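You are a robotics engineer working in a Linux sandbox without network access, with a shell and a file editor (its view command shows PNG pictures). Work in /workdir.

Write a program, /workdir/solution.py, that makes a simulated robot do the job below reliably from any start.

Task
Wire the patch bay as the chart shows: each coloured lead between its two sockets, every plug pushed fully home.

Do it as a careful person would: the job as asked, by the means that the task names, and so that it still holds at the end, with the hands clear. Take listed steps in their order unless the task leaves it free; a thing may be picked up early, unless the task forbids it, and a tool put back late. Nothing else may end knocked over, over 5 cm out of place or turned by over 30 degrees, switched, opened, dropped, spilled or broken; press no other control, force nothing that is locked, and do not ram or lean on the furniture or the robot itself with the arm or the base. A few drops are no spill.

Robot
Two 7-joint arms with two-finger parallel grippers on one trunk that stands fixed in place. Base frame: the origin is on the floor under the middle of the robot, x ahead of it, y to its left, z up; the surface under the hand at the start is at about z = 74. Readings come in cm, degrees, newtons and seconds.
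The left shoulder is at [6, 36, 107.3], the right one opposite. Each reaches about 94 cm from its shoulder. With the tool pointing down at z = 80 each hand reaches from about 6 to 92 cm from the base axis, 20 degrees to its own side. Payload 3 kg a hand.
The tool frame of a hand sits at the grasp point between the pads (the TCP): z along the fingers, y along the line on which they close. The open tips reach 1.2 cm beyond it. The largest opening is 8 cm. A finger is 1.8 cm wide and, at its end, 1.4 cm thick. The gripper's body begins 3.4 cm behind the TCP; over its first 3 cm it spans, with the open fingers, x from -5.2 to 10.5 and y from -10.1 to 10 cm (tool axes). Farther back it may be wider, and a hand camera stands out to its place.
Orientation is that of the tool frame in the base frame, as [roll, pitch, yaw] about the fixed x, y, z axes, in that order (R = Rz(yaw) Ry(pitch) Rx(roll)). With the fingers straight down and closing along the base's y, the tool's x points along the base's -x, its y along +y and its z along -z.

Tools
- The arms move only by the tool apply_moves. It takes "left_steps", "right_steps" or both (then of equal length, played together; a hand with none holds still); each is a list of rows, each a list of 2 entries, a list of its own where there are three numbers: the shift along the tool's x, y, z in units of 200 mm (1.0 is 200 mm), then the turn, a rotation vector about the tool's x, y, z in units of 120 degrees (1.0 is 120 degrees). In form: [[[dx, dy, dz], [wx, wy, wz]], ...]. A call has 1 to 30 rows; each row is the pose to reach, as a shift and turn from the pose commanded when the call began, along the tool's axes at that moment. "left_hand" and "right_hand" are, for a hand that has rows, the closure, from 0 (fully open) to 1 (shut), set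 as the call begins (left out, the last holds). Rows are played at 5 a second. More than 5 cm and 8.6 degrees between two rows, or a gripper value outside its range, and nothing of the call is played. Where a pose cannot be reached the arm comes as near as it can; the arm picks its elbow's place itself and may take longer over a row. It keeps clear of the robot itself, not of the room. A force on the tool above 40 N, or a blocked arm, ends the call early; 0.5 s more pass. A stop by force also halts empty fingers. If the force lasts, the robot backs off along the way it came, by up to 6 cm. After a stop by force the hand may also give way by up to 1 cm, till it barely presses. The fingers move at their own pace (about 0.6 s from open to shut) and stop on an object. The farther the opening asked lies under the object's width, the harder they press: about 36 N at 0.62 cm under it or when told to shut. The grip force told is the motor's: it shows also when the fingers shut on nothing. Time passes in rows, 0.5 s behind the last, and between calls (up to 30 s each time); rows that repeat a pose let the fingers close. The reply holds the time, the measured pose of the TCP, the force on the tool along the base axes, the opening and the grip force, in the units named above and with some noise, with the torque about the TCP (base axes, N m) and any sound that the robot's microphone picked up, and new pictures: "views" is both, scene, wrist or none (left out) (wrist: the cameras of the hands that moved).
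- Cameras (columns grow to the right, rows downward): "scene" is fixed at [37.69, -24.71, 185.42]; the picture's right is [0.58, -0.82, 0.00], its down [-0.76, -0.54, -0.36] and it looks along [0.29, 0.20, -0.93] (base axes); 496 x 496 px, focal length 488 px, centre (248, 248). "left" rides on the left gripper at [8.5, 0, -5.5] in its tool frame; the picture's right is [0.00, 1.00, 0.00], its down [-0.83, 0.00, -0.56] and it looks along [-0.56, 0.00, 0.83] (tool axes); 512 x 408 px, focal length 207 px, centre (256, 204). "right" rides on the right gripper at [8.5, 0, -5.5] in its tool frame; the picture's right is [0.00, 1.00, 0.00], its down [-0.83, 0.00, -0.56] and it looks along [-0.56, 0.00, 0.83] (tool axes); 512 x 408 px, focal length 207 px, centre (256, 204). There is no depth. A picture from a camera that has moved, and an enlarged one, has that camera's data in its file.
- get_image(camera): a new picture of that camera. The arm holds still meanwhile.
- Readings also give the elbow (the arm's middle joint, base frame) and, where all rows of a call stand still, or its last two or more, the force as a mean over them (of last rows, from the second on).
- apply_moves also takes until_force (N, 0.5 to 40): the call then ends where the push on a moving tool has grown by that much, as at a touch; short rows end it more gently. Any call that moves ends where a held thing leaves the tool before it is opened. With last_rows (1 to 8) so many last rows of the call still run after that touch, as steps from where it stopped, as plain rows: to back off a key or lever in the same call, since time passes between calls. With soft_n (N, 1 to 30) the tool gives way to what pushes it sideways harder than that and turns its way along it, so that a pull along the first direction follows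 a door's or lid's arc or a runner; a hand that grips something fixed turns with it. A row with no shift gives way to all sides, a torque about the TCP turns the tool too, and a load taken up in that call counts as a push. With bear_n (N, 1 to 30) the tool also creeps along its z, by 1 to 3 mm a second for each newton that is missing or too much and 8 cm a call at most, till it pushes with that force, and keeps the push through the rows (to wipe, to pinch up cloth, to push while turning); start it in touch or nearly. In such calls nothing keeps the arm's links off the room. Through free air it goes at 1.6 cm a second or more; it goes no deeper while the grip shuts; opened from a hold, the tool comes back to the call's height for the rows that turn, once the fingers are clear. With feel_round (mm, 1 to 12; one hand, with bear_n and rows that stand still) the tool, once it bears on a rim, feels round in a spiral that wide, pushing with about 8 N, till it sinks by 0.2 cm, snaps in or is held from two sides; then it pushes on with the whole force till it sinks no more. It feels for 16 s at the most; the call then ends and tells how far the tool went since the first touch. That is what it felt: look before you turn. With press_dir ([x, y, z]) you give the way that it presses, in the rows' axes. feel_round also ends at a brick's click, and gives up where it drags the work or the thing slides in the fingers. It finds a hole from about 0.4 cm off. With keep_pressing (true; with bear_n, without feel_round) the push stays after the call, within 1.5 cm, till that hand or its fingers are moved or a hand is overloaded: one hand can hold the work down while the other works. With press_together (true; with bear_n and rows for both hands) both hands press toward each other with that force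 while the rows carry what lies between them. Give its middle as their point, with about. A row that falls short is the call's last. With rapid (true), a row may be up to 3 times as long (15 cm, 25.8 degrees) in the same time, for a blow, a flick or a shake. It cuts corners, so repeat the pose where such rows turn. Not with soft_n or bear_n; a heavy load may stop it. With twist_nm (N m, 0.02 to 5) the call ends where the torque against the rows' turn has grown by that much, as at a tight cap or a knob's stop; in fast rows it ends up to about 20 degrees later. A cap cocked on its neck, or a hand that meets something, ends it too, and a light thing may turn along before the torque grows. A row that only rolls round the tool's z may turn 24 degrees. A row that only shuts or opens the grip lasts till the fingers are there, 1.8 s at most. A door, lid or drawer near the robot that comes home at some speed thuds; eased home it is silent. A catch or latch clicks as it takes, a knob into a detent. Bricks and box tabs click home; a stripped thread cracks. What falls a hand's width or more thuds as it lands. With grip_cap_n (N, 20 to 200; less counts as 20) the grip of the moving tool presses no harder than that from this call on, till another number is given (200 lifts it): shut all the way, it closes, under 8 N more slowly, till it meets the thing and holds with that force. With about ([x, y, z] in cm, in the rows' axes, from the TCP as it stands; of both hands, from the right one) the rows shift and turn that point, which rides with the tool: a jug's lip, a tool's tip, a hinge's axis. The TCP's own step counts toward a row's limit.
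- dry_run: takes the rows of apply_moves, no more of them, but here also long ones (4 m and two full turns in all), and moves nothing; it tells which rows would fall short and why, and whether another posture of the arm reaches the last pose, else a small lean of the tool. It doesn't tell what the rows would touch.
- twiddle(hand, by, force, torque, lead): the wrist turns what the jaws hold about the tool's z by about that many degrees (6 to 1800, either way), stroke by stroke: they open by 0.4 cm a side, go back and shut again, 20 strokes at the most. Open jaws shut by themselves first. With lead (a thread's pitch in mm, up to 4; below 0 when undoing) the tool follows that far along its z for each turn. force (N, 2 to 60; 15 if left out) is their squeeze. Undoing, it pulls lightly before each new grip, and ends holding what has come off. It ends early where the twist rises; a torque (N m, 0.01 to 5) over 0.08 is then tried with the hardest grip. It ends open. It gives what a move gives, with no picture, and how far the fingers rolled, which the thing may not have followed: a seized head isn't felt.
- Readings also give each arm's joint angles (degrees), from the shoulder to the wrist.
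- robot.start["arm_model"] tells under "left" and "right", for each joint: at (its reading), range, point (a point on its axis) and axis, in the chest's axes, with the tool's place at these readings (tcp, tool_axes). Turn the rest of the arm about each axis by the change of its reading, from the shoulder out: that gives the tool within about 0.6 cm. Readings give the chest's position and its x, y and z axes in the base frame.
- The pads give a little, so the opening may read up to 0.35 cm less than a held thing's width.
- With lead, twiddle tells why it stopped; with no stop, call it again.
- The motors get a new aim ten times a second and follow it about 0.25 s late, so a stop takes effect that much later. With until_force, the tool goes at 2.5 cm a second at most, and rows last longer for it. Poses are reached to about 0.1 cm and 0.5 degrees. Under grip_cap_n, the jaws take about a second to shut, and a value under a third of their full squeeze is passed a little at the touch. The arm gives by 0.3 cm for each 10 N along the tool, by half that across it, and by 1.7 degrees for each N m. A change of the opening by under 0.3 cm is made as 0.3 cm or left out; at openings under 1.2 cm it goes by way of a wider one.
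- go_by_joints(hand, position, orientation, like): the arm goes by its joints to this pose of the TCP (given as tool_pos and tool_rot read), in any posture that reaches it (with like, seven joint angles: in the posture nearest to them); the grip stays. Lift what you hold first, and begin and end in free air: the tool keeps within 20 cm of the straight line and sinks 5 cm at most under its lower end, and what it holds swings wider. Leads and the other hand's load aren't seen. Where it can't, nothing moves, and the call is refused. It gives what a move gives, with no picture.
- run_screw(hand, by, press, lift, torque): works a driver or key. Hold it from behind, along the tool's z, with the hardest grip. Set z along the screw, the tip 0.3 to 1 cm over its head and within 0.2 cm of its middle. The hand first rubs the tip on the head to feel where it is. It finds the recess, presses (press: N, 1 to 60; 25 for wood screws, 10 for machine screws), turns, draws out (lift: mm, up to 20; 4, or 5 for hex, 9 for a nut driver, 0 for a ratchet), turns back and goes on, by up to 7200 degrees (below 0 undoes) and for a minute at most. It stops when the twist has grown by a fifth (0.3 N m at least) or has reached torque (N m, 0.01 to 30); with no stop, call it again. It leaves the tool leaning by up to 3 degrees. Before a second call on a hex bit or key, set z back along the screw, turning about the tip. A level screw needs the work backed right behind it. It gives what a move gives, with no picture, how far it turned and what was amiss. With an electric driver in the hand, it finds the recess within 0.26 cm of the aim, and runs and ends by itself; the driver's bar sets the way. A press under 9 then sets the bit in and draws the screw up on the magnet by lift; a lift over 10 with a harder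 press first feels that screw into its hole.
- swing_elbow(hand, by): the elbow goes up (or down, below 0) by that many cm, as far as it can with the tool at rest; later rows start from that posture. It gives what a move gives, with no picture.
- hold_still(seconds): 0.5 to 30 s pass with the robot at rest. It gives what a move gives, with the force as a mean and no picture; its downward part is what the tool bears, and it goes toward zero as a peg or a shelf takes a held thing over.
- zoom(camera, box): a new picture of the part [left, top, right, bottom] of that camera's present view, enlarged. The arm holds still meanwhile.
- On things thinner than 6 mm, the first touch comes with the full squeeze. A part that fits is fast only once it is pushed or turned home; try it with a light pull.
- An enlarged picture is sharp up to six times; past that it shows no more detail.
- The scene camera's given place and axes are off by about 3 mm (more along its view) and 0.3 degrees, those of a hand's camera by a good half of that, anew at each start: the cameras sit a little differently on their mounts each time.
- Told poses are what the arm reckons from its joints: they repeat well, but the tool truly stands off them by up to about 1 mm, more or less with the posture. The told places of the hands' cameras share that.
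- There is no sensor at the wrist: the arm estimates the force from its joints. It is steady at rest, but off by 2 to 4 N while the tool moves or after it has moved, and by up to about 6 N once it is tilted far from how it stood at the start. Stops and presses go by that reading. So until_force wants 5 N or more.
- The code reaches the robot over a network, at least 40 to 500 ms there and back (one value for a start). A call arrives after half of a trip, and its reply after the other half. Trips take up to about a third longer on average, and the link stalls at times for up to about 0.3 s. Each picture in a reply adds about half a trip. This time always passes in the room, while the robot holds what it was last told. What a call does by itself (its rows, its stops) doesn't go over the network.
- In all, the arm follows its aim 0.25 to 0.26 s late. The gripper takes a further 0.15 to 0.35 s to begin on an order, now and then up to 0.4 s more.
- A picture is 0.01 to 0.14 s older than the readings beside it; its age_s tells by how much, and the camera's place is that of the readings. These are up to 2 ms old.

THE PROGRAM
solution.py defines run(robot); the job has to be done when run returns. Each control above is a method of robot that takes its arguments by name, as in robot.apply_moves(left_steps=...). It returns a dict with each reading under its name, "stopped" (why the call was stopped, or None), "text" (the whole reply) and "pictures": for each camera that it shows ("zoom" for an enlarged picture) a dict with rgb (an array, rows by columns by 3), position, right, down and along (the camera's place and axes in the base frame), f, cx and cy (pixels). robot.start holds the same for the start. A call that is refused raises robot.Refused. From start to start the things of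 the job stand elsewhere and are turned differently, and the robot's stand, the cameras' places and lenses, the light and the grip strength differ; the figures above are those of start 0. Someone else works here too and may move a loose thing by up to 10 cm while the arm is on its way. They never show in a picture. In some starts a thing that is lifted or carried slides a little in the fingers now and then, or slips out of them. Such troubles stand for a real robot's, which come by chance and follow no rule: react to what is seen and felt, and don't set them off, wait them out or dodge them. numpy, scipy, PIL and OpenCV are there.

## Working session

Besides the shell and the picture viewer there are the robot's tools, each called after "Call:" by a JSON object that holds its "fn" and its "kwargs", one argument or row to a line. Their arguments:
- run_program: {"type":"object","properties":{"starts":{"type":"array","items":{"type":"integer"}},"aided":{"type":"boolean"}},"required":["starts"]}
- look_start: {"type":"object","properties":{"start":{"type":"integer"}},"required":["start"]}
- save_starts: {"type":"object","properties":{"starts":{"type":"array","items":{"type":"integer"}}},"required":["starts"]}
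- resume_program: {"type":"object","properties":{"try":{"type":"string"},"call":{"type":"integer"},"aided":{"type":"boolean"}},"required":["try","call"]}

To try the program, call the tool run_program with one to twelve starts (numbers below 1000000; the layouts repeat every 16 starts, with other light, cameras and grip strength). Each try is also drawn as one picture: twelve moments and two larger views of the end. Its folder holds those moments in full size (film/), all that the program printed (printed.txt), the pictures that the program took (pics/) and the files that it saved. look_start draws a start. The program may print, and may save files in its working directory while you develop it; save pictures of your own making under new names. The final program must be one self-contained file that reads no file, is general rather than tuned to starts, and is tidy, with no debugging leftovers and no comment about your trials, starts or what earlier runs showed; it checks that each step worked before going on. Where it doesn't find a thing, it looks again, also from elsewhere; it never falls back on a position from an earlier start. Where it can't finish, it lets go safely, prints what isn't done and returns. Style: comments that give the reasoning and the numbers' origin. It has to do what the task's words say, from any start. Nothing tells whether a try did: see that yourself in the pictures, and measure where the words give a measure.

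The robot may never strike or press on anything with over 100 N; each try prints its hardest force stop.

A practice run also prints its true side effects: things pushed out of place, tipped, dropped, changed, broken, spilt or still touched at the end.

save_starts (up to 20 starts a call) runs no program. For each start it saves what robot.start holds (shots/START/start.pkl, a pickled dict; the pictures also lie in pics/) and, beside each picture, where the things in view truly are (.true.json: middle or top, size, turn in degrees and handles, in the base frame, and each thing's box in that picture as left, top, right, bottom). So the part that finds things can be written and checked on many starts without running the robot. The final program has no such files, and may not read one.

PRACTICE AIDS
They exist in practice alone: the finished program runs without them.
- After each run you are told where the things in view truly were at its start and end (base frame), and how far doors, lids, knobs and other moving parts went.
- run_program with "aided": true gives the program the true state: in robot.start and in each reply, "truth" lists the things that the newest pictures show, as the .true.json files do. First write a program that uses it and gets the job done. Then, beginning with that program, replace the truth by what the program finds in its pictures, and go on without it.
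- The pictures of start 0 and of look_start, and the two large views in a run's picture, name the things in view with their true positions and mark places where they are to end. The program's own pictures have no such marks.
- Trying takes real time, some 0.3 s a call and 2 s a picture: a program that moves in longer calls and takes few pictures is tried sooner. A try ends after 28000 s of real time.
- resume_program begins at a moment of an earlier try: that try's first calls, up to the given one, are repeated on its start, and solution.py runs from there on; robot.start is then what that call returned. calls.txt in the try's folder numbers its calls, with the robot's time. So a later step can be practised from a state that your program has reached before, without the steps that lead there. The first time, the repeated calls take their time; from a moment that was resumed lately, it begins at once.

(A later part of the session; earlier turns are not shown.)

View /workdir/v/a.png

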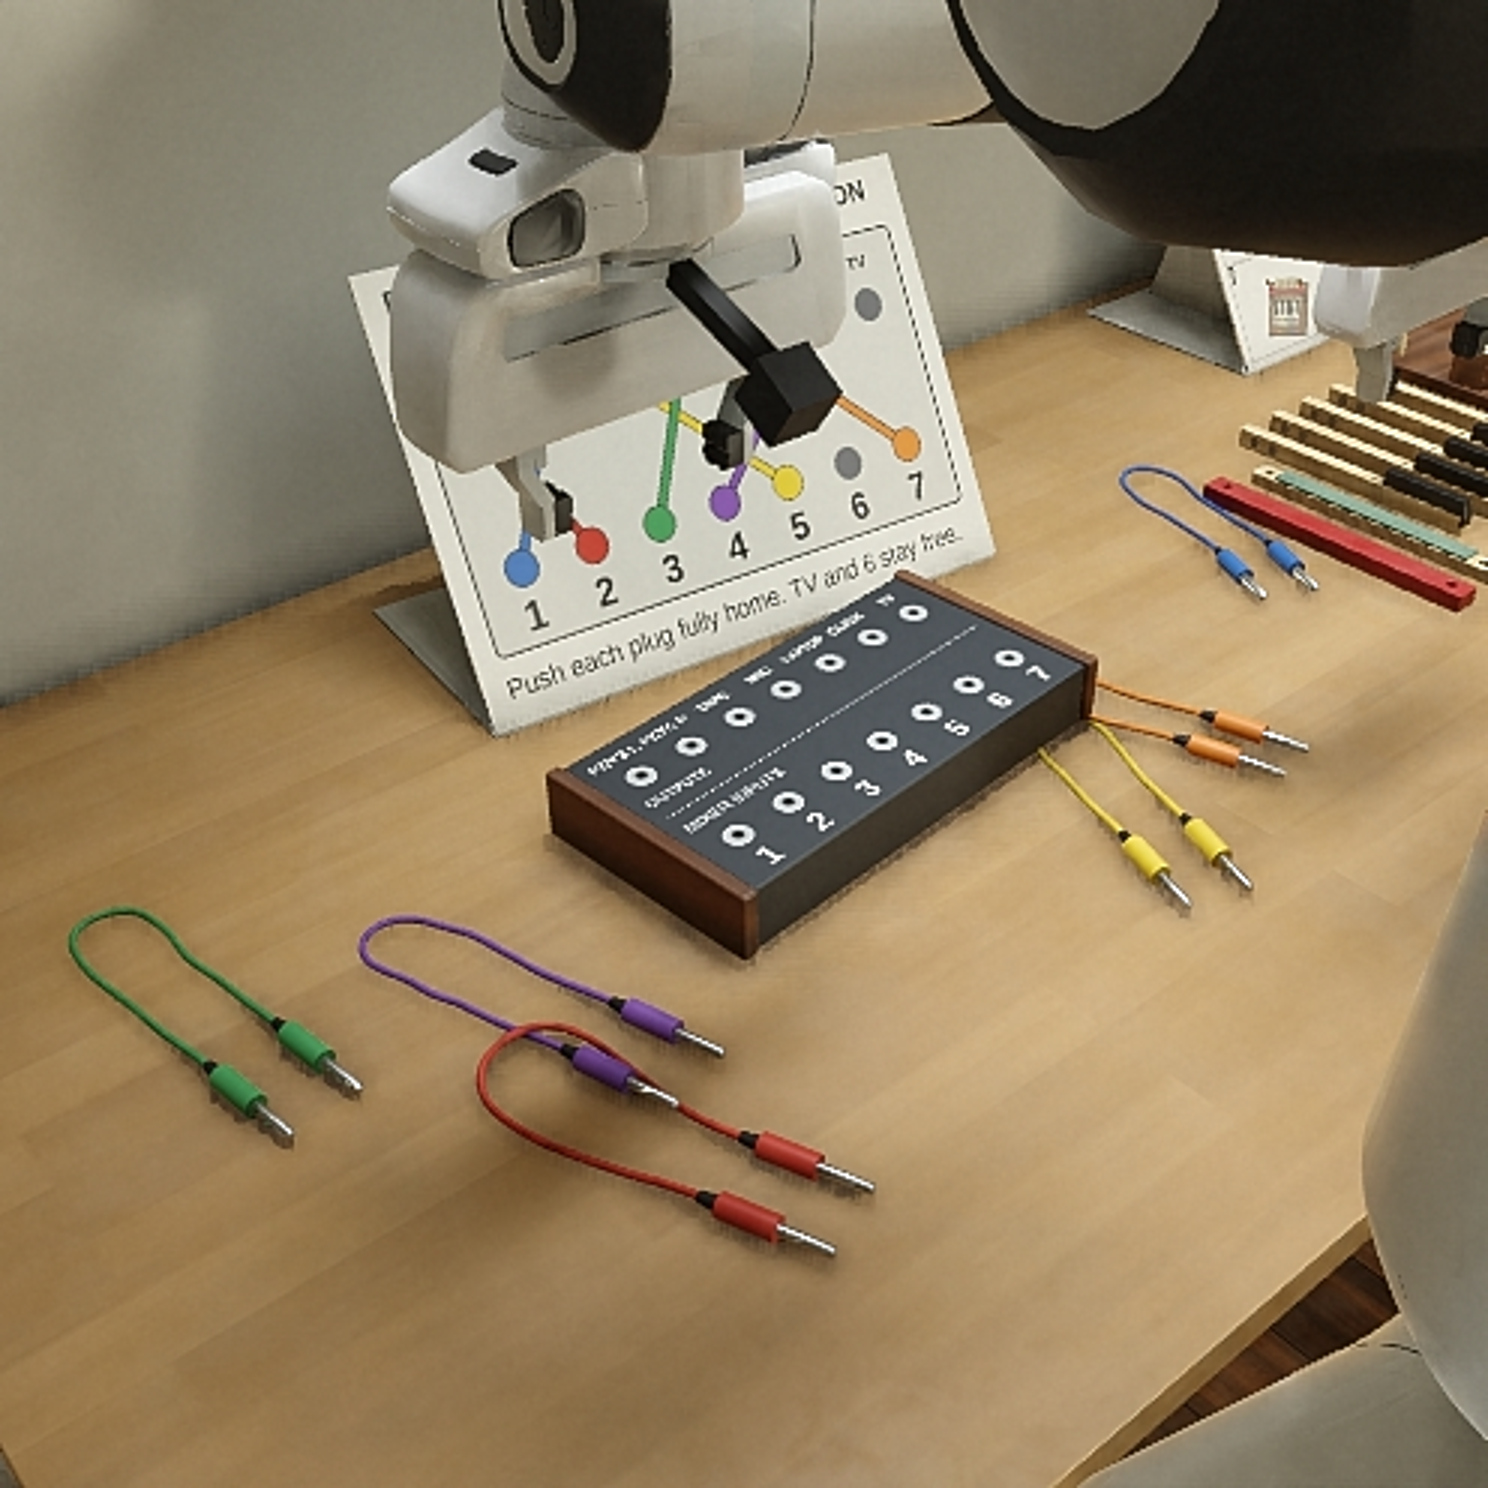

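View /workdir/v/wr0.png

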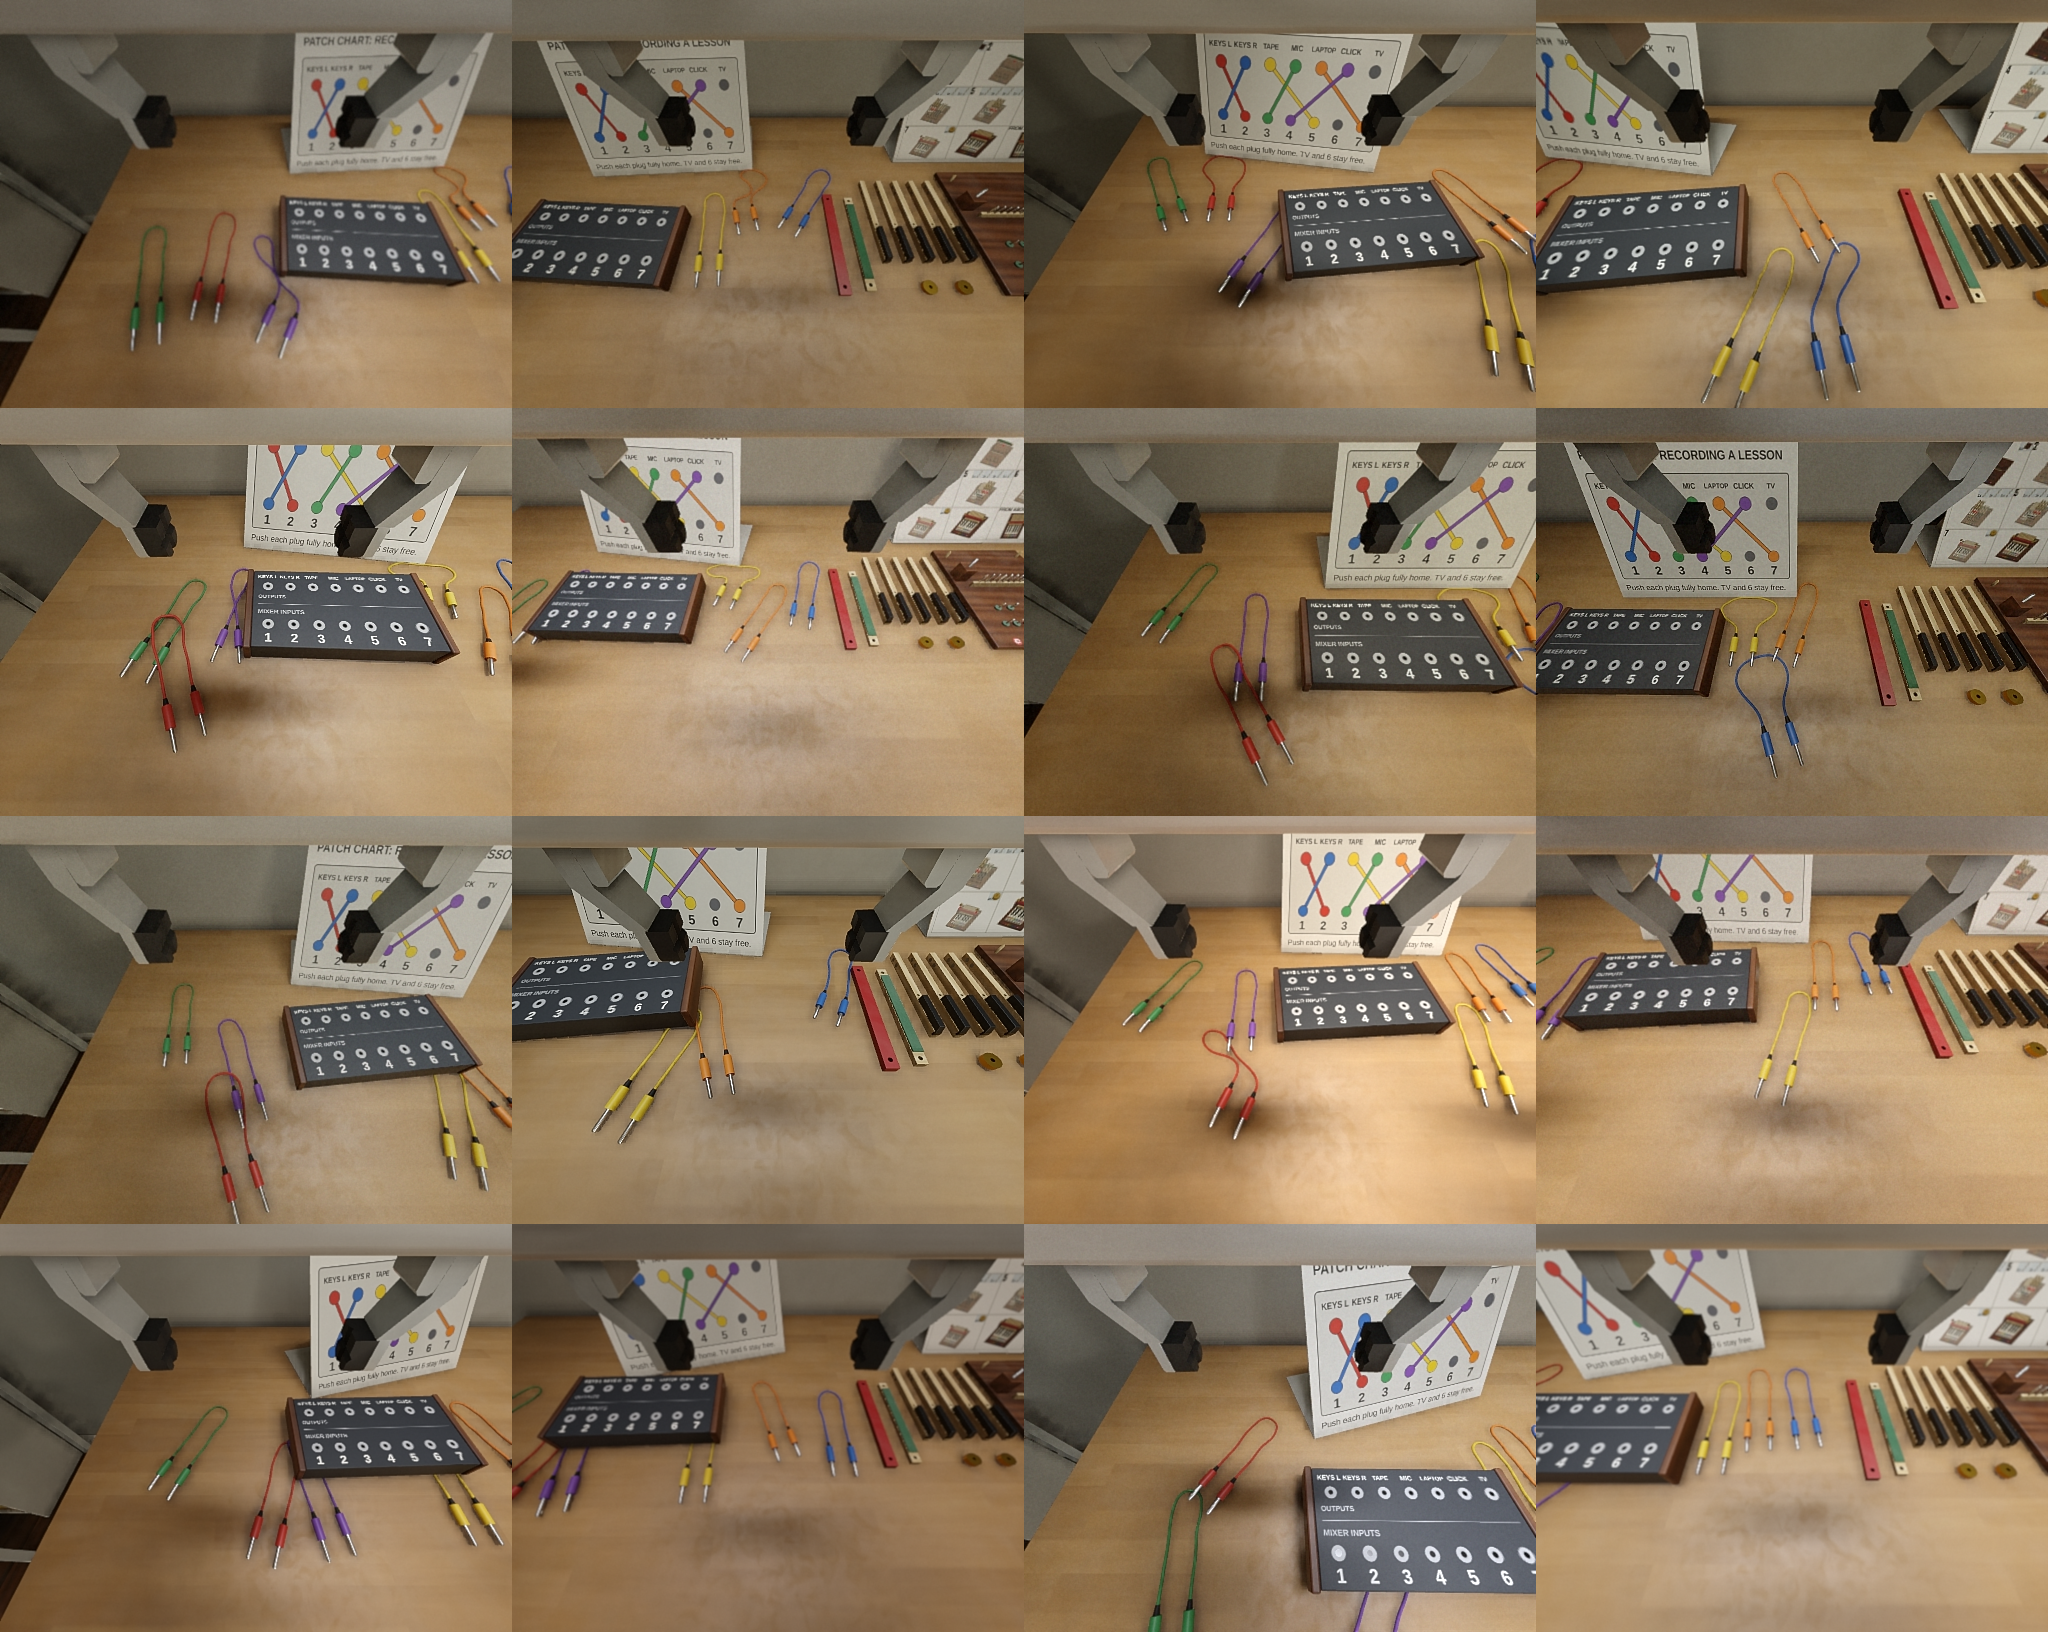

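```bash
cd /workdir; cat > base.py <<'E'
import numpy as np, pickle, time
from scipy.spatial.transform import Rotation as Rot
from PIL import Image
np.set_printoptions(precision=2,suppress=True,linewidth=160)

def unit(v):
    v=np.asarray(v,float); return v/np.linalg.norm(v)
def frame(z,y):
    z=unit(z); y=np.asarray(y,float); y=unit(y-z*(y@z)); return np.column_stack([np.cross(y,z),y,z])
DOWN=frame([0,0,-1],[0,1,0])
def rot(axis,deg): return Rot.from_rotvec(unit(axis)*np.radians(deg)).as_matrix()
class Bot:
    def __init__(s,robot):
        s.r=robot; s.last=dict(robot.start); s.n=0
    def upd(s,rep):
        for k,v in rep.items(): s.last[k]=v
        return rep
    def pose(s,h):
        return np.array(s.last[h+'_tool_pos'],float),Rot.from_euler('xyz',s.last[h+'_tool_rot'],degrees=True).as_matrix()
    def rows(s,h,pts,step=4.0,turn=8.0):
        p0,R0=s.pose(h); out=[]; pa,Ra=p0,R0
        for p,R in pts:
            p=np.asarray(p,float)
            w=Rot.from_matrix(Ra.T@R).as_rotvec()
            n=max(1,int(np.ceil(max(np.linalg.norm(p-pa)/step,np.degrees(np.linalg.norm(w))/turn))))
            for i in range(1,n+1):
                out.append((pa+(p-pa)*i/n,Ra@Rot.from_rotvec(w*i/n).as_matrix()))
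            pa,Ra=p,R
        return out
    def enc(s,h,poses):
        p0,R0=s.pose(h)
        return [[(R0.T@(p-p0)/20).tolist(),(np.degrees(Rot.from_matrix(R0.T@R).as_rotvec())/120).tolist()] for p,R in poses]
    def go(s,h,p,R=None,step=4.0,turn=8.0,grip=None,hold=0,**kw):
        if R is None: R=s.pose(h)[1]
        poses=s.rows(h,[(p,R)],step,turn); poses+= [poses[-1]]*hold
        while poses:
            k=20 if len(poses)>30 or turn*len(poses)>170 and len(poses)>20 else 30
            a={h+'_steps':s.enc(h,poses[:k])}
            if grip is not None: a[h+'_hand']=grip
            rep=s.upd(s.r.apply_moves(**a,**kw)); poses=poses[k:]
            if rep['stopped']: print('STOP',rep['stopped']); break
        return rep
    def grip(s,h,w,n=1,**kw):
        return s.upd(s.r.apply_moves(**{h+'_steps':[[[0,0,0],[0,0,0]]]*n,h+'_hand':float(np.clip(1-w/8,0,1))},**kw))
    def show(s,h,tag=''):
        l=s.last; print(tag,'t',l['time'],'pos',l[h+'_tool_pos'],'rot',l[h+'_tool_rot'],'F',l[h+'_force'],'M',l[h+'_moment'],'w',l[h+'_gripper_width'],'g',l[h+'_grasp_force'],'q',l[h+'_joint angles'])
    def pic(s,cam,name,box=None):
        rep=s.r.get_image(camera=cam) if box is None else s.r.zoom(camera=cam,box=list(box))
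        s.upd(rep)
        p=rep['pictures'][cam if box is None else 'zoom']
        q=dict(p); q['read']={k:v for k,v in s.last.items() if k not in('pictures','arm_model')}
        pickle.dump(q,open(name+'.pkl','wb')); Image.fromarray(p['rgb']).save(name+'.png')
        return p
    def zoom_at(s,cam,name,P,half):
        if cam=='scene': c=s.scene
        else:
            p,R=s.pose(cam); c=dict(position=p+R@[8.5,0,-5.5],right=R@[0,1,0],down=R@[-.827,0,-.562],along=R@[-.562,0,.827],f=206.8,cx=256,cy=204)
        u,v=proj(c,P)
        W,H=(496,496) if cam=='scene' else (512,408)
        u=np.clip(u,half,W-half); v=np.clip(v,half,H-half)
        return s.pic(cam,name,[int(u-half),int(v-half),int(u+half),int(v+half)])
def proj(c,P):
    d=np.asarray(P,float)-c['position']; z=d@c['along']
    return np.stack([c['cx']+c['f']*(d@c['right'])/z,c['cy']+c['f']*(d@c['down'])/z],-1)
def ray(c,uv):
    uv=np.asarray(uv,float)
    return np.asarray(c['along'])+((uv[...,0]-c['cx'])/c['f'])[...,None]*c['right']+((uv[...,1]-c['cy'])/c['f'])[...,None]*c['down']
def onplane(c,uv,z):
    r=ray(c,uv); return c['position']+r*((z-c['position'][2])/r[...,2])[...,None]
E
cat > e1.py <<'E'
def run(robot):
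    b=Bot(robot); b.scene=robot.start['pictures']['scene']
    t=time.time()
    print(robot.start.get('truth'))
    print([a for a in dir(robot) if not a.startswith('_')])
    b.zoom_at('scene','s_left',[55,19,104],60)
    b.go('left',[50,40,110],DOWN); b.show('left')
    b.pic('right','r0')
    b.pic('right','r_f',[100,220,230,350])
    b.go('right',[64,-2,95],DOWN); b.show('right'); print(b.last['text'])
    b.pic('right','r1'); b.zoom_at('right','r1z',[67,0,78],120)
    R=rot([0,1,0],34)@DOWN
    b.go('right',[67,-2,95],R); b.show('right')
    b.pic('right','r2'); b.zoom_at('right','r2z',[67,0,78],150)
    b.grip('right',1.4)
    b.pic('right','r3'); b.pic('right','r3z',[186,220,326,360])
    b.zoom_at('scene','s_right',[67,-2,99],70)
    print(time.time()-t)
E
cat base.py e1.py > solution.py
```

```text
(no output)
```

Call:
{"fn": "run_program", "kwargs": {
  "starts": [4],
  "aided": true
}}

```text
start 4: the program ran to its end; ended at 11 s after 14 calls; force stops 0; side effects: none; picture: runs/003_start4/film.png
truly, at the start (base frame, cm): red patch lead middle [54.7, 24.7, 74.5]; red plug middle [43.2, 23.1, 74.7], turned 109.0 degrees; red plug middle [44.7, 19.2, 74.7], turned -60.0 degrees; blue patch lead middle [76.1, -48.2, 74.3]; blue plug middle [66.2, -42.4, 74.7], turned 49.0 degrees; blue plug middle [64.5, -46.3, 74.7], turned 62.0 degrees; yellow patch lead middle [58.4, -16.8, 74.3]; yellow plug middle [48.2, -11.0, 74.7], turned -106.0 degrees; yellow plug middle [46.9, -15.0, 74.7], turned 69.0 degrees; green patch lead middle [77.7, 37.2, 74.3]; green plug middle [66.0, 37.8, 74.7], turned 75.0 degrees; green plug middle [66.6, 33.7, 74.7], turned -71.0 degrees; orange patch lead middle [63.8, -21.8, 74.4]; orange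 plug middle [52.5, -23.4, 74.7], turned -155.0 degrees; orange plug middle [53.1, -26.8, 74.7], turned -73.0 degrees; purple patch lead middle [66.8, 23.9, 74.3]
truly, at the end (base frame, cm): red patch lead middle [54.7, 24.7, 74.5]; red plug middle [43.2, 23.1, 74.7], turned 109.0 degrees; red plug middle [44.7, 19.2, 74.7], turned -60.0 degrees; blue patch lead middle [76.1, -48.2, 74.3]; blue plug middle [66.2, -42.4, 74.7], turned 49.0 degrees; blue plug middle [64.5, -46.3, 74.7], turned 62.0 degrees; yellow patch lead middle [58.4, -16.8, 74.3]; yellow plug middle [48.2, -11.0, 74.7], turned -106.0 degrees; yellow plug middle [46.9, -15.0, 74.7], turned 69.0 degrees; green patch lead middle [77.7, 37.2, 74.3]; green plug middle [66.0, 37.8, 74.7], turned 75.0 degrees; green plug middle [66.6, 33.7, 74.7], turned -71.0 degrees; orange patch lead middle [63.8, -21.8, 74.4]; orange plug middle [52.5, -23.4, 74.7], turned -155.0 degrees; orange plug middle [53.1, -26.8, 74.7], turned -73.0 degrees; purple patch lead middle [66.8, 23.9, 74.3]
'tilt': 90, 'foot_top_z': [74.0, 75.4]}, {'name': 'yellow plug', 'centre': [46.9, -15.0, 74.7], 'size': [1.4, 1.4, 7.3], 'yaw': 69.0, 'tilt': 90, 'foot_top_z': [73.9, 75.5]}, {'name': 'green patch lead', 'centre': [77.7, 37.2, 74.3], 'corners': [[70.0, 34.1, 74.7], [84.3, 36.0, 74.2], [84.4, 39.2, 74.2], [69.4, 38.3, 74.7]], 'top_z': 74.7}, {'name': 'green plug', 'centre': [66.0, 37.8, 74.7], 'size': [1.4, 1.4, 7.3], 'yaw': 75.0, 'tilt': 90, 'foot_top_z': [74.0, 75.4]}, {'name': 'green plug', 'centre': [66.6, 33.7, 74.7], 'size': [1.4, 1.4, 7.3], 'yaw': -71.0, 'tilt': 90, 'foot_top_z': [74.0, 75.4]}, {'name': 'orange patch lead', 'centre': [63.8, -21.8, 74.4], 'corners': [[56.4, -25.9, 74.7], [70.6, -21.1, 74.2], [69.6, -18.3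, 74.3], [55.7, -22.2, 74.8]], 'top_z': 74.8}, {'name': 'orange plug', 'centre': [52.5, -23.4, 74.7], 'size': [1.4, 1.4, 7.3], 'yaw': -155.0, 'tilt': 88, 'foot_top_z': [73.9, 75.6]}, {'name': 'orange plug', 'centre': [53.1, -26.8, 74.7], 'size': [1.4, 1.4, 7.3], 'yaw': -73.0, 'tilt': 90, 'foot_top_z': [74.0, 75.4]}, {'name': 'purple patch lead', 'centre': [66.8, 23.9, 74.3], 'corners': [[59.7, 19.6, 74.7], [73.6, 24.9, 74.2], [72.9, 27.4, 74.2], [58.5, 23.6, 74.7]], 'top_z': 74.7}]
['Refused', 'start']
 t 2.2 pos [49.98, 40.06, 110.03] rot [-179.8, 0.1, -179.9] F [0.2, 0.0, -0.8] M [0.03, -0.1, 0.06] w 8.0 g 0.0 q [3.3, -19.8, -7.9, 135.2, -2.7, 64.4, -2.9]
 t 5.4 pos [64.04, -1.98, 94.98] rot [-179.7, -0.1, -180.0] F [0.3, -1.6, 0.1] M [0.34, -0.08, 0.01] w 8.0 g 0.0 q [18.0, 29.5, 14.5, 96.3, -8.8, 55.5, 35.7]
time: 5.4
left_tool_pos: [50.01, 39.97, 110.02]
left_tool_rot: [180.0, 0.1, -179.9]
left_force: [0.2, 0.7, -0.3]
left_moment: [-0.14, -0.02, 0.08]
left_gripper_width: 8.0
left_grasp_force: 0.1
left_joint angles: [3.3, -19.8, -7.8, 135.2, -2.9, 64.4, -2.7]
left_elbow: [3.1, 37.31, 139.81]
right_tool_pos: [64.04, -1.98, 94.98]
right_tool_rot: [-179.7, -0.1, -180.0]
right_force: [0.3, -1.6, 0.1]
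right_moment: [0.34, -0.08, 0.01]
right_gripper_width: 8.0
right_grasp_force: 0.0
right_joint angles: [18.0, 29.5, 14.5, 96.3, -8.8, 55.5, 35.7]
right_elbow: [26.8, -27.09, 130.9]
right joints allow a turn about the tool's z of: [90.0, -270.0]
chest position: [-0.01, -0.03, 107.3]
chest axes: [[1.0, 0.0001, 0.0001], [-0.0001, 1.0, 0.0002], [-0.0001, -0.0002, 1.0]]
 t 8.0 pos [66.71, -2.04, 94.98] rot [179.9, -31.3, -180.0] F [0.6, -0.2, -0.4] M [0.09, -0.22, 0.11] w 8.0 g 0.1 q [20.5, 69.4, 16.8, 25.1, -0.5, 114.0, 30.4]
19.00533413887024
```

```bash
cd /workdir; ls -R runs/003_start4 | head -70; cat runs/003_start4/calls.txt; cat > mont.py <<'E'
import sys
from PIL import Image
# mont.py out cols size files...
out,cols,size=sys.argv[1],int(sys.argv[2]),int(sys.argv[3]); fs=sys.argv[4:]
from PIL import ImageDraw
rows=(len(fs)+cols-1)//cols
ims=[]
for f in fs:
    im=Image.open(f).convert('RGB'); s=size/max(im.size); ims.append(im.resize((int(im.width*s),int(im.height*s)),Image.LANCZOS))
H=max(i.height for i in ims)
M=Image.new('RGB',(cols*size,rows*H))
for i,(f,im) in enumerate(zip(fs,ims)):
    ImageDraw.Draw(im).text((3,3),f.split('/')[-1],fill=(255,255,0))
    M.paste(im,((i%cols)*size,(i//cols)*H))
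M.save(out)
E
cd runs/003_start4; python3 ../../mont.py ../../v/a.png 3 650 s_left.png r_f.png r1.png r1z.png r2.png r2z.png r3.png r3z.png s_right.png; file *.png
```

```text
runs/003_start4:
calls.txt
film
film.png
pics
printed.txt
r0.pkl
r0.png
r1.pkl
r1.png
r1z.pkl
r1z.png
r2.pkl
r2.png
r2z.pkl
r2z.png
r3.pkl
r3.png
r3z.pkl
r3z.png
r_f.pkl
r_f.png
s_left.pkl
s_left.png
s_right.pkl
s_right.png
solution.py

runs/003_start4/film:
00_0s.png
01_0s.png
02_5s.png
03_5s.png
04_5s.png
05_5s.png
06_11s.png
07_11s.png
08_11s.png
09_11s.png
10_11s.png
11_11s.png

runs/003_start4/pics:
000_left.json
000_left.png
000_right.json
000_right.png
000_scene.json
000_scene.png
001_zoom.json
001_zoom.png
003_right.json
003_right.png
004_zoom.json
004_zoom.png
007_right.json
007_right.png
008_zoom.json
008_zoom.png
010_right.json
010_right.png
011_zoom.json
011_zoom.png
013_right.json
013_right.png
014_zoom.json
014_zoom.png
016_zoom.json
016_zoom.png
1 0.1 s zoom
2 2.2 s apply_moves
3 2.4 s get_image
4 2.8 s zoom
5 5.4 s apply_moves
6 5.6 s get_image
7 5.9 s zoom
8 8.0 s apply_moves
9 8.2 s get_image
10 8.6 s zoom
11 10.2 s apply_moves
12 10.3 s get_image
13 10.7 s zoom
14 11.1 s zoombash: file: command not found
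```

View /workdir/v/a.png

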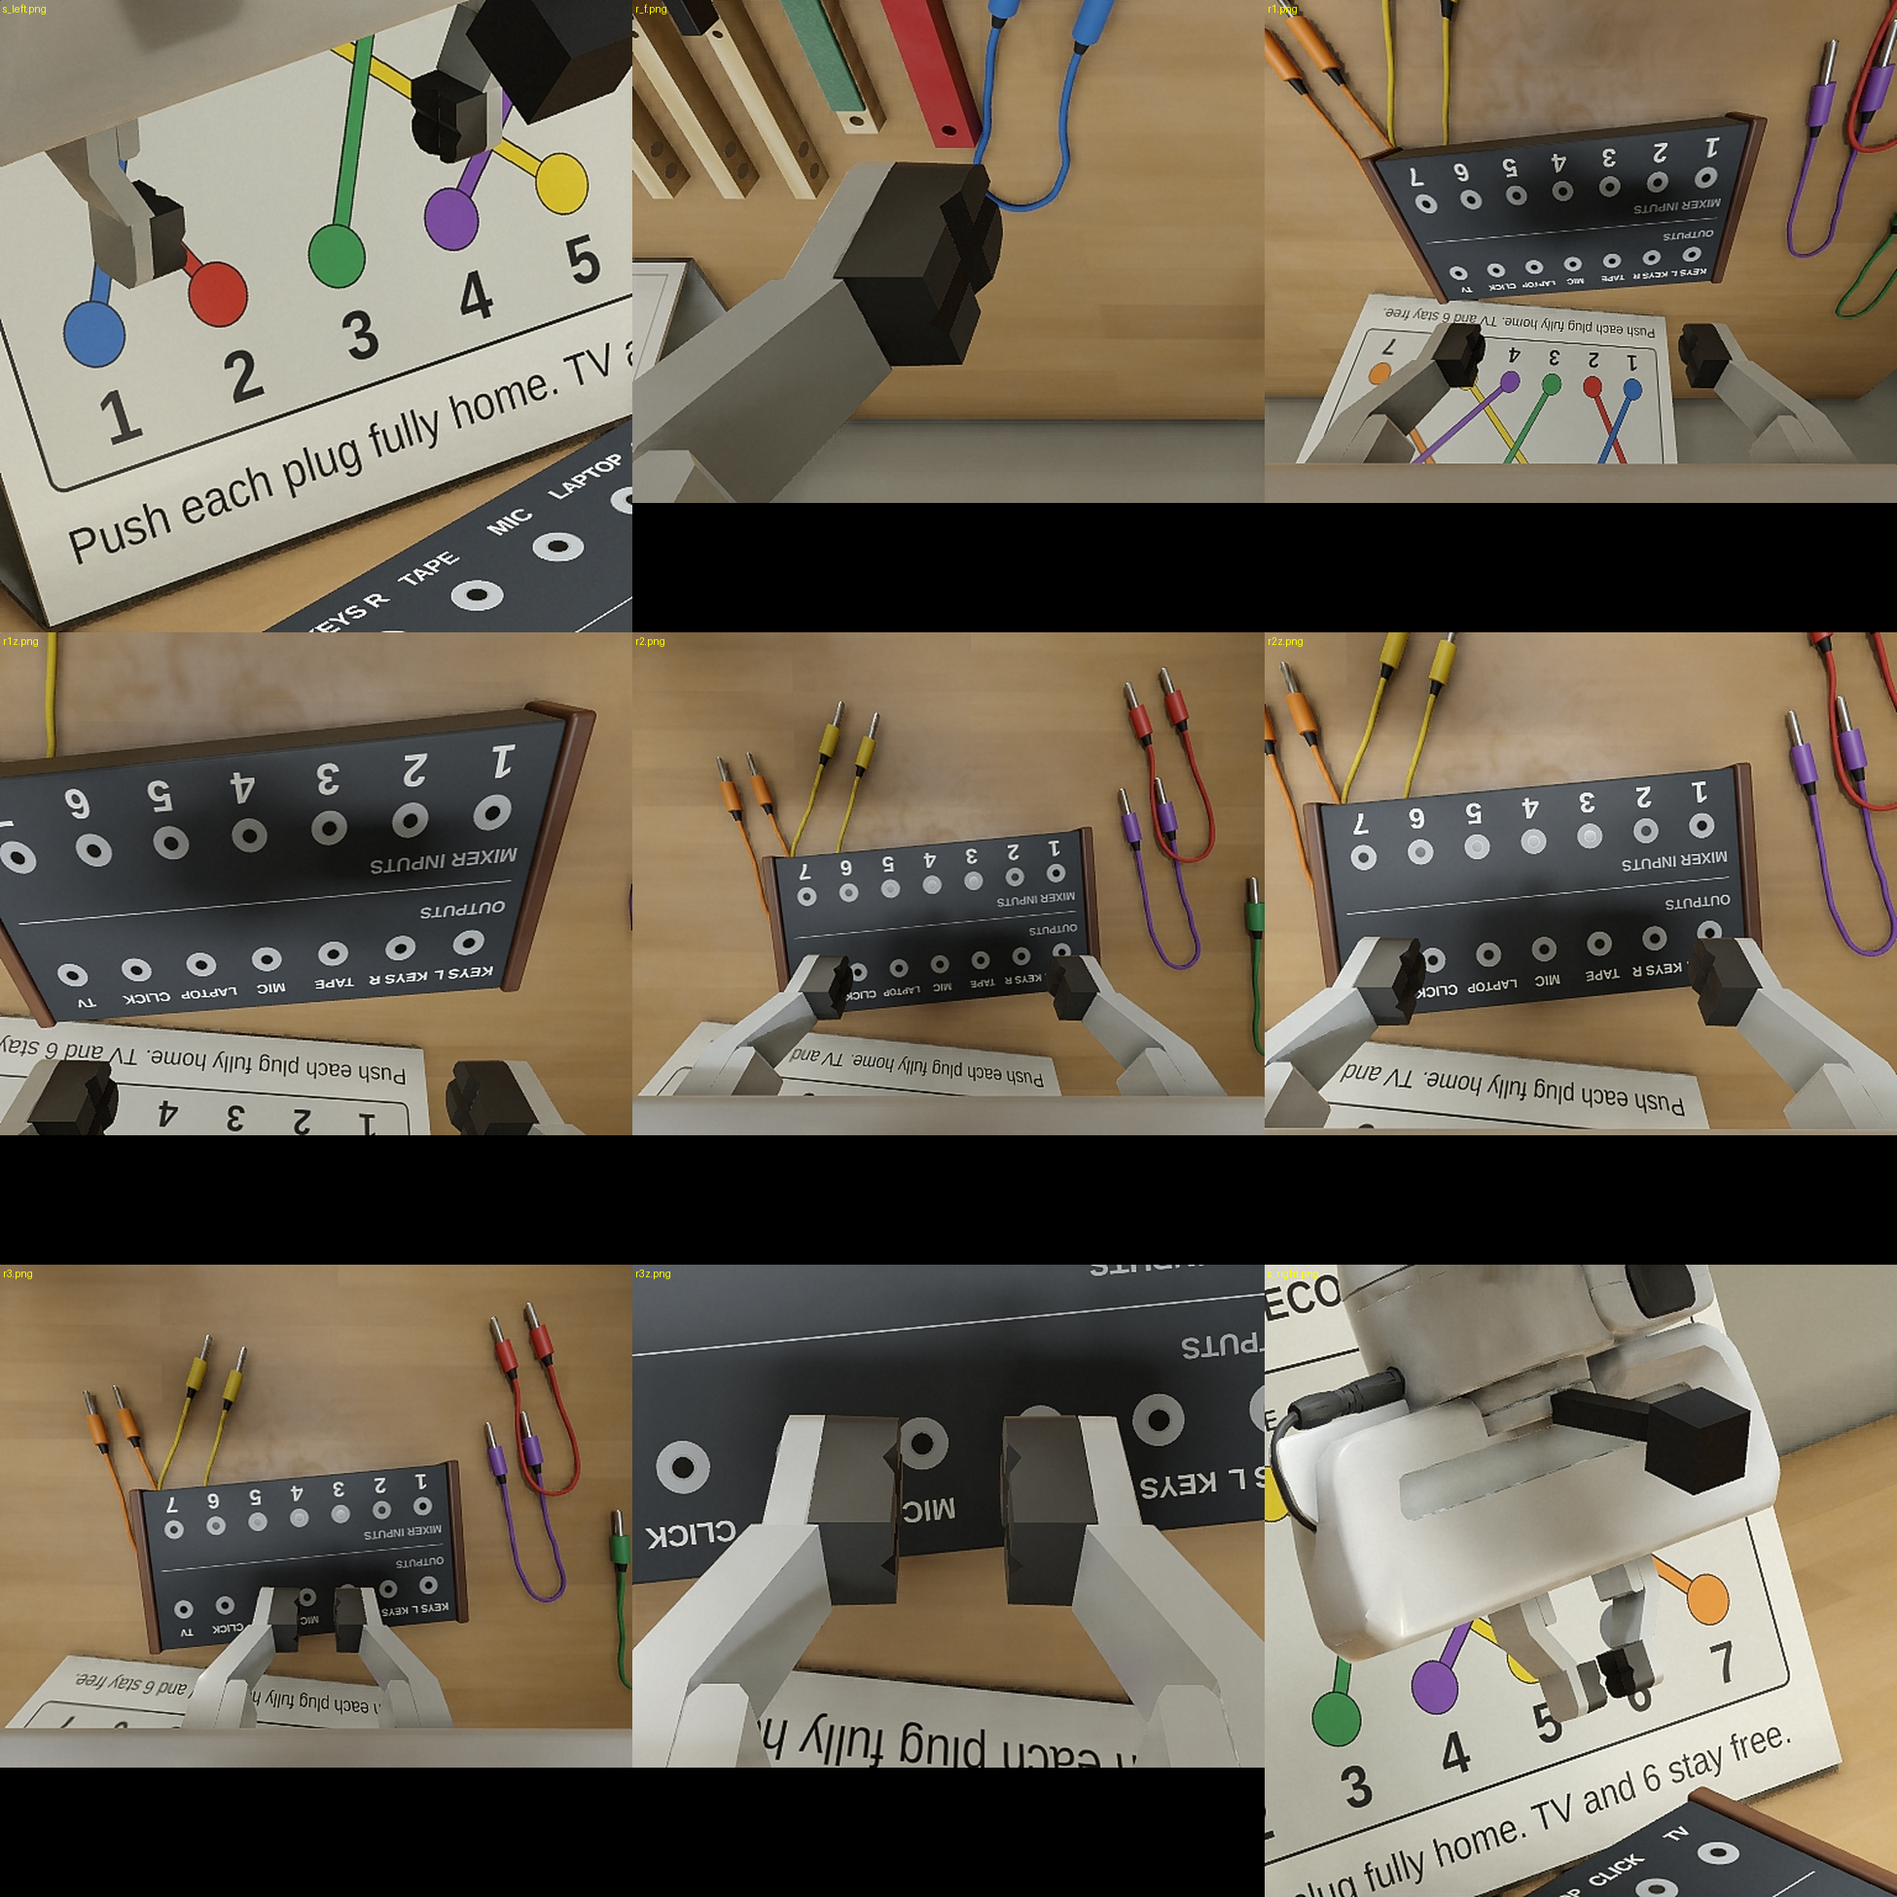

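```bash
cd /workdir; cat > m1.py <<'E'
from base import *
import cv2
from scipy.optimize import least_squares
d='runs/003_start4/'
def rings(c):
    g=c['rgb'].astype(float).mean(2)
    m=(g>85).astype(np.uint8)
    cs,h=cv2.findContours(m,cv2.RETR_CCOMP,cv2.CHAIN_APPROX_NONE)
    out=[]
    for k,hh in zip(cs,h[0]):
        if hh[3]>=0 or len(k)<20: continue
        P=onplane(c,k[:,0]+.5,78)
        ctr=P.mean(0); r=np.linalg.norm(P-ctr,axis=1)
        if .7<r.mean()<1.3 and r.std()<.07:
            mm=cv2.moments(k); out.append(([mm['m10']/mm['m00']+.5,mm['m01']/mm['m00']+.5],ctr,r.mean()))
    return out
cams=[pickle.load(open(d+n+'.pkl','rb')) for n in ['r1z','r2z']]
for c in cams: print(c['rgb'].shape,c['f'],c['cx'],c['cy'],c['position'],c['along'])
A,B=[rings(c) for c in cams]
for uv,P,r in A:
    j=min(B,key=lambda b:np.linalg.norm(b[1]-P))
    if np.linalg.norm(j[1]-P)>1.5: continue
    s=least_squares(lambda X:np.r_[proj(cams[0],X)-uv,proj(cams[1],X)-j[0]],P)
    print(s.x,s.fun,r)
E
python3 m1.py; cat runs/003_start4/printed.txt | head -c 300
```

```text
(408, 512, 3) 351.5 227.1 248.2 [ 55.44  -1.99 100.57] [ 0.56 -0.   -0.83]
(408, 512, 3) 281.2 235.6 168.6 [ 62.23  -2.03 104.2 ] [ 0.05  0.   -1.  ]
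[71.93 -6.94 79.2 ] [ 0.05 -0.   -0.06 -0.  ] 0.9472044727822211
[71.54 -2.86 79.15] [ 0.14  0.   -0.16 -0.  ] 0.9420979466928056
[71.14  1.2  79.14] [ 0.09  0.   -0.1   0.  ] 0.9382356804841838
[70.79  5.28 79.03] [ 0.03  0.   -0.03  0.  ] 0.922819218609495
[62.85  4.58 78.96] [-0.07 -0.    0.11 -0.01] 0.9085924650352314
[62.46  8.63 78.95] [-0.12 -0.01  0.17 -0.03] 0.9288374997136758
[{'name': 'red patch lead', 'centre': [54.7, 24.7, 74.5], 'corners': [[48.0, 20.4, 74.7], [60.6, 23.7, 74.9], [59.8, 28.1, 74.5], [46.4, 24.4, 74.7]], 'top_z': 74.9}, {'name': 'red plug', 'centre': [43.2, 23.1, 74.7], 'size': [1.4, 1.4, 7.3], 'yaw': 109.0, 'tilt': 90, 'foot_top_z': [74.0, 75.4]}, {'
```

```bash
cd /workdir; cat > m2.py <<'E'
from base import *
import cv2
d='runs/003_start4/'
def rect(c,x0,x1,y0,y1,z,s):
    xs=np.arange(x1,x0,-1/s); ys=np.arange(y1,y0,-1/s)
    X,Y=np.meshgrid(xs,ys,indexing='ij')
    uv=proj(c,np.dstack([X,Y,0*X+z])).astype(np.float32)-.5
    return cv2.remap(c['rgb'],uv[...,0],uv[...,1],cv2.INTER_CUBIC)
c=pickle.load(open(d+'r2.pkl','rb'))
a=rect(c,42,60,-30,-6,74.7,40)
for x in range(42,61): cv2.line(a,(0,(60-x)*40),(10,(60-x)*40),(0,0,0)); cv2.putText(a,str(x),(12,(60-x)*40),0,.4,(0,0,0))
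for P in [(48.2,-11),(46.9,-15),(52.5,-23.4),(53.1,-26.8)]: cv2.circle(a,(int((-6-P[1])*40),int((60-P[0])*40)),3,(255,0,0))
c=pickle.load(open(d+'r2z.pkl','rb'))
b=rect(c,51,69,12,28,74.7,40)
Image.fromarray(np.hstack([a,b])).save('v/a.png')
E
python3 m2.py
```

```text
(no output)
```

View /workdir/v/a.png

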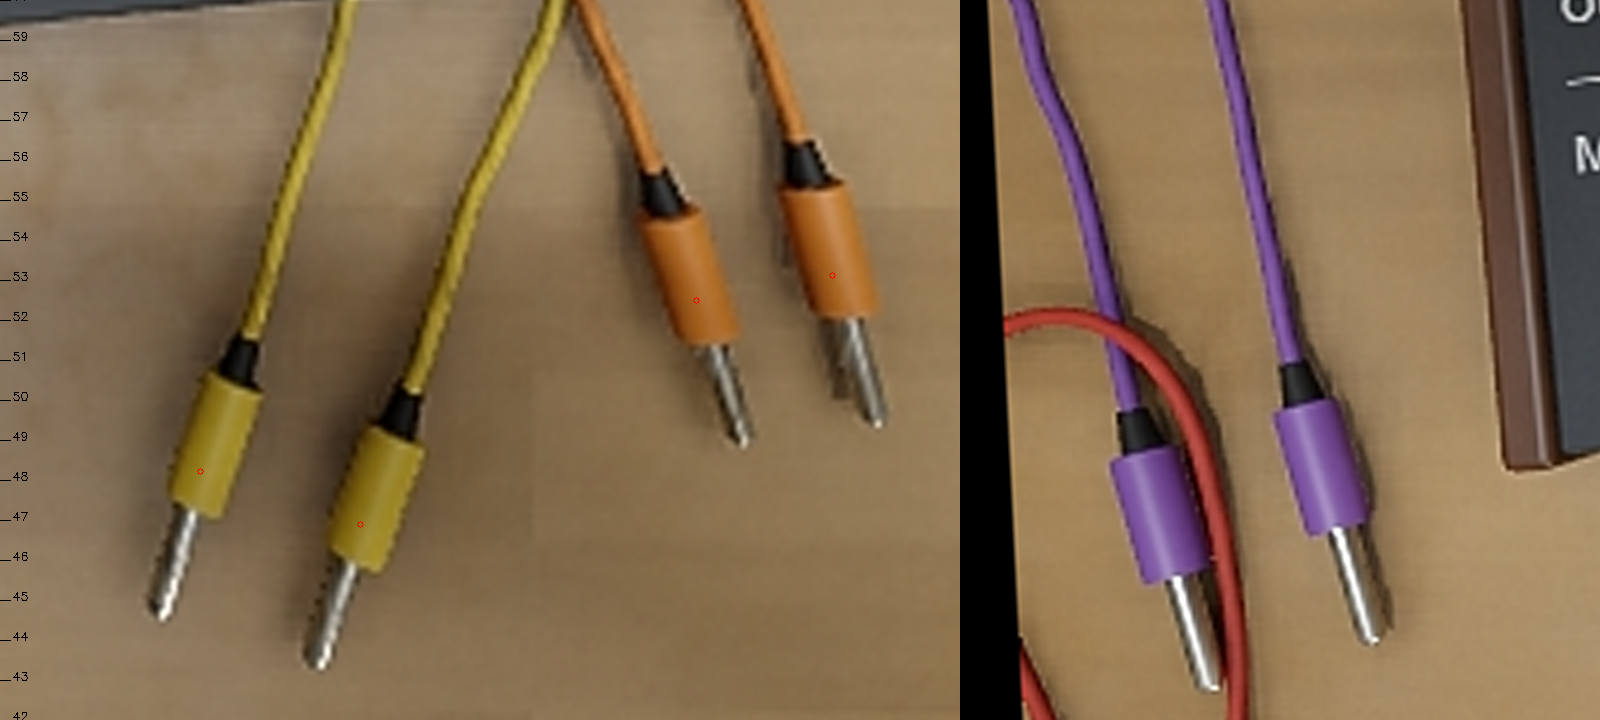

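```bash
cd /workdir; cat > e2.py <<'E'
def tr(b,name):
    return [t for t in b.last.get('truth',[]) if name in t['name']]
def run(robot):
    b=Bot(robot); b.scene=robot.start['pictures']['scene']
    t=time.time()
    b.go('left',[45,30,105],DOWN)
    a=unit([-.96,.28,0]); C=np.array([48.15,-11.0,74.7])
    P=C+a*(0.65-0.3); P[2]=75.4
    R=frame([0,0,-1],np.cross([0,0,-1],a))
    b.go('right',P+[0,0,6],R,grip=1-3/8); b.go('right',P+[0,0,6],R); b.show('right')
    b.pic('right','p0')
    b.go('right',P,R,step=1.5,hold=1); b.show('right')
    b.grip('right',0); b.show('right','closed')
    b.pic('right','p1')
    b.go('right',P+[0,0,2],R,step=1,hold=2); b.show('right')
    for k in range(3):
        b.go('right',P+a*4*(k+1)+[0,0,3+2*k],R,step=1.5,hold=2); b.show('right')
    b.pic('scene','p2'); b.pic('right','p3')
    H=np.array([46,0,95.]); s=.7071
    Rg=frame([0,s,-s],[-1,0,0])
    b.go('right',H,frame([0,0,-1],[-1,0,0])); b.show('right')
    b.pic('scene','p4')
    b.go('right',H,Rg,hold=2); b.show('right')
    b.pic('scene','p5'); b.pic('right','p6')
    A=Rg[:,0]; Rt=frame(A,[1,0,0])
    G=H+Rg[:,2]*.7
    b.go('left',G-A*12,Rt,grip=1-4/8,hold=2); b.show('left')
    b.pic('left','p7'); b.pic('scene','p8')
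    print(time.time()-t)
E
cat base.py e2.py > solution.py
```

```text
(no output)
```

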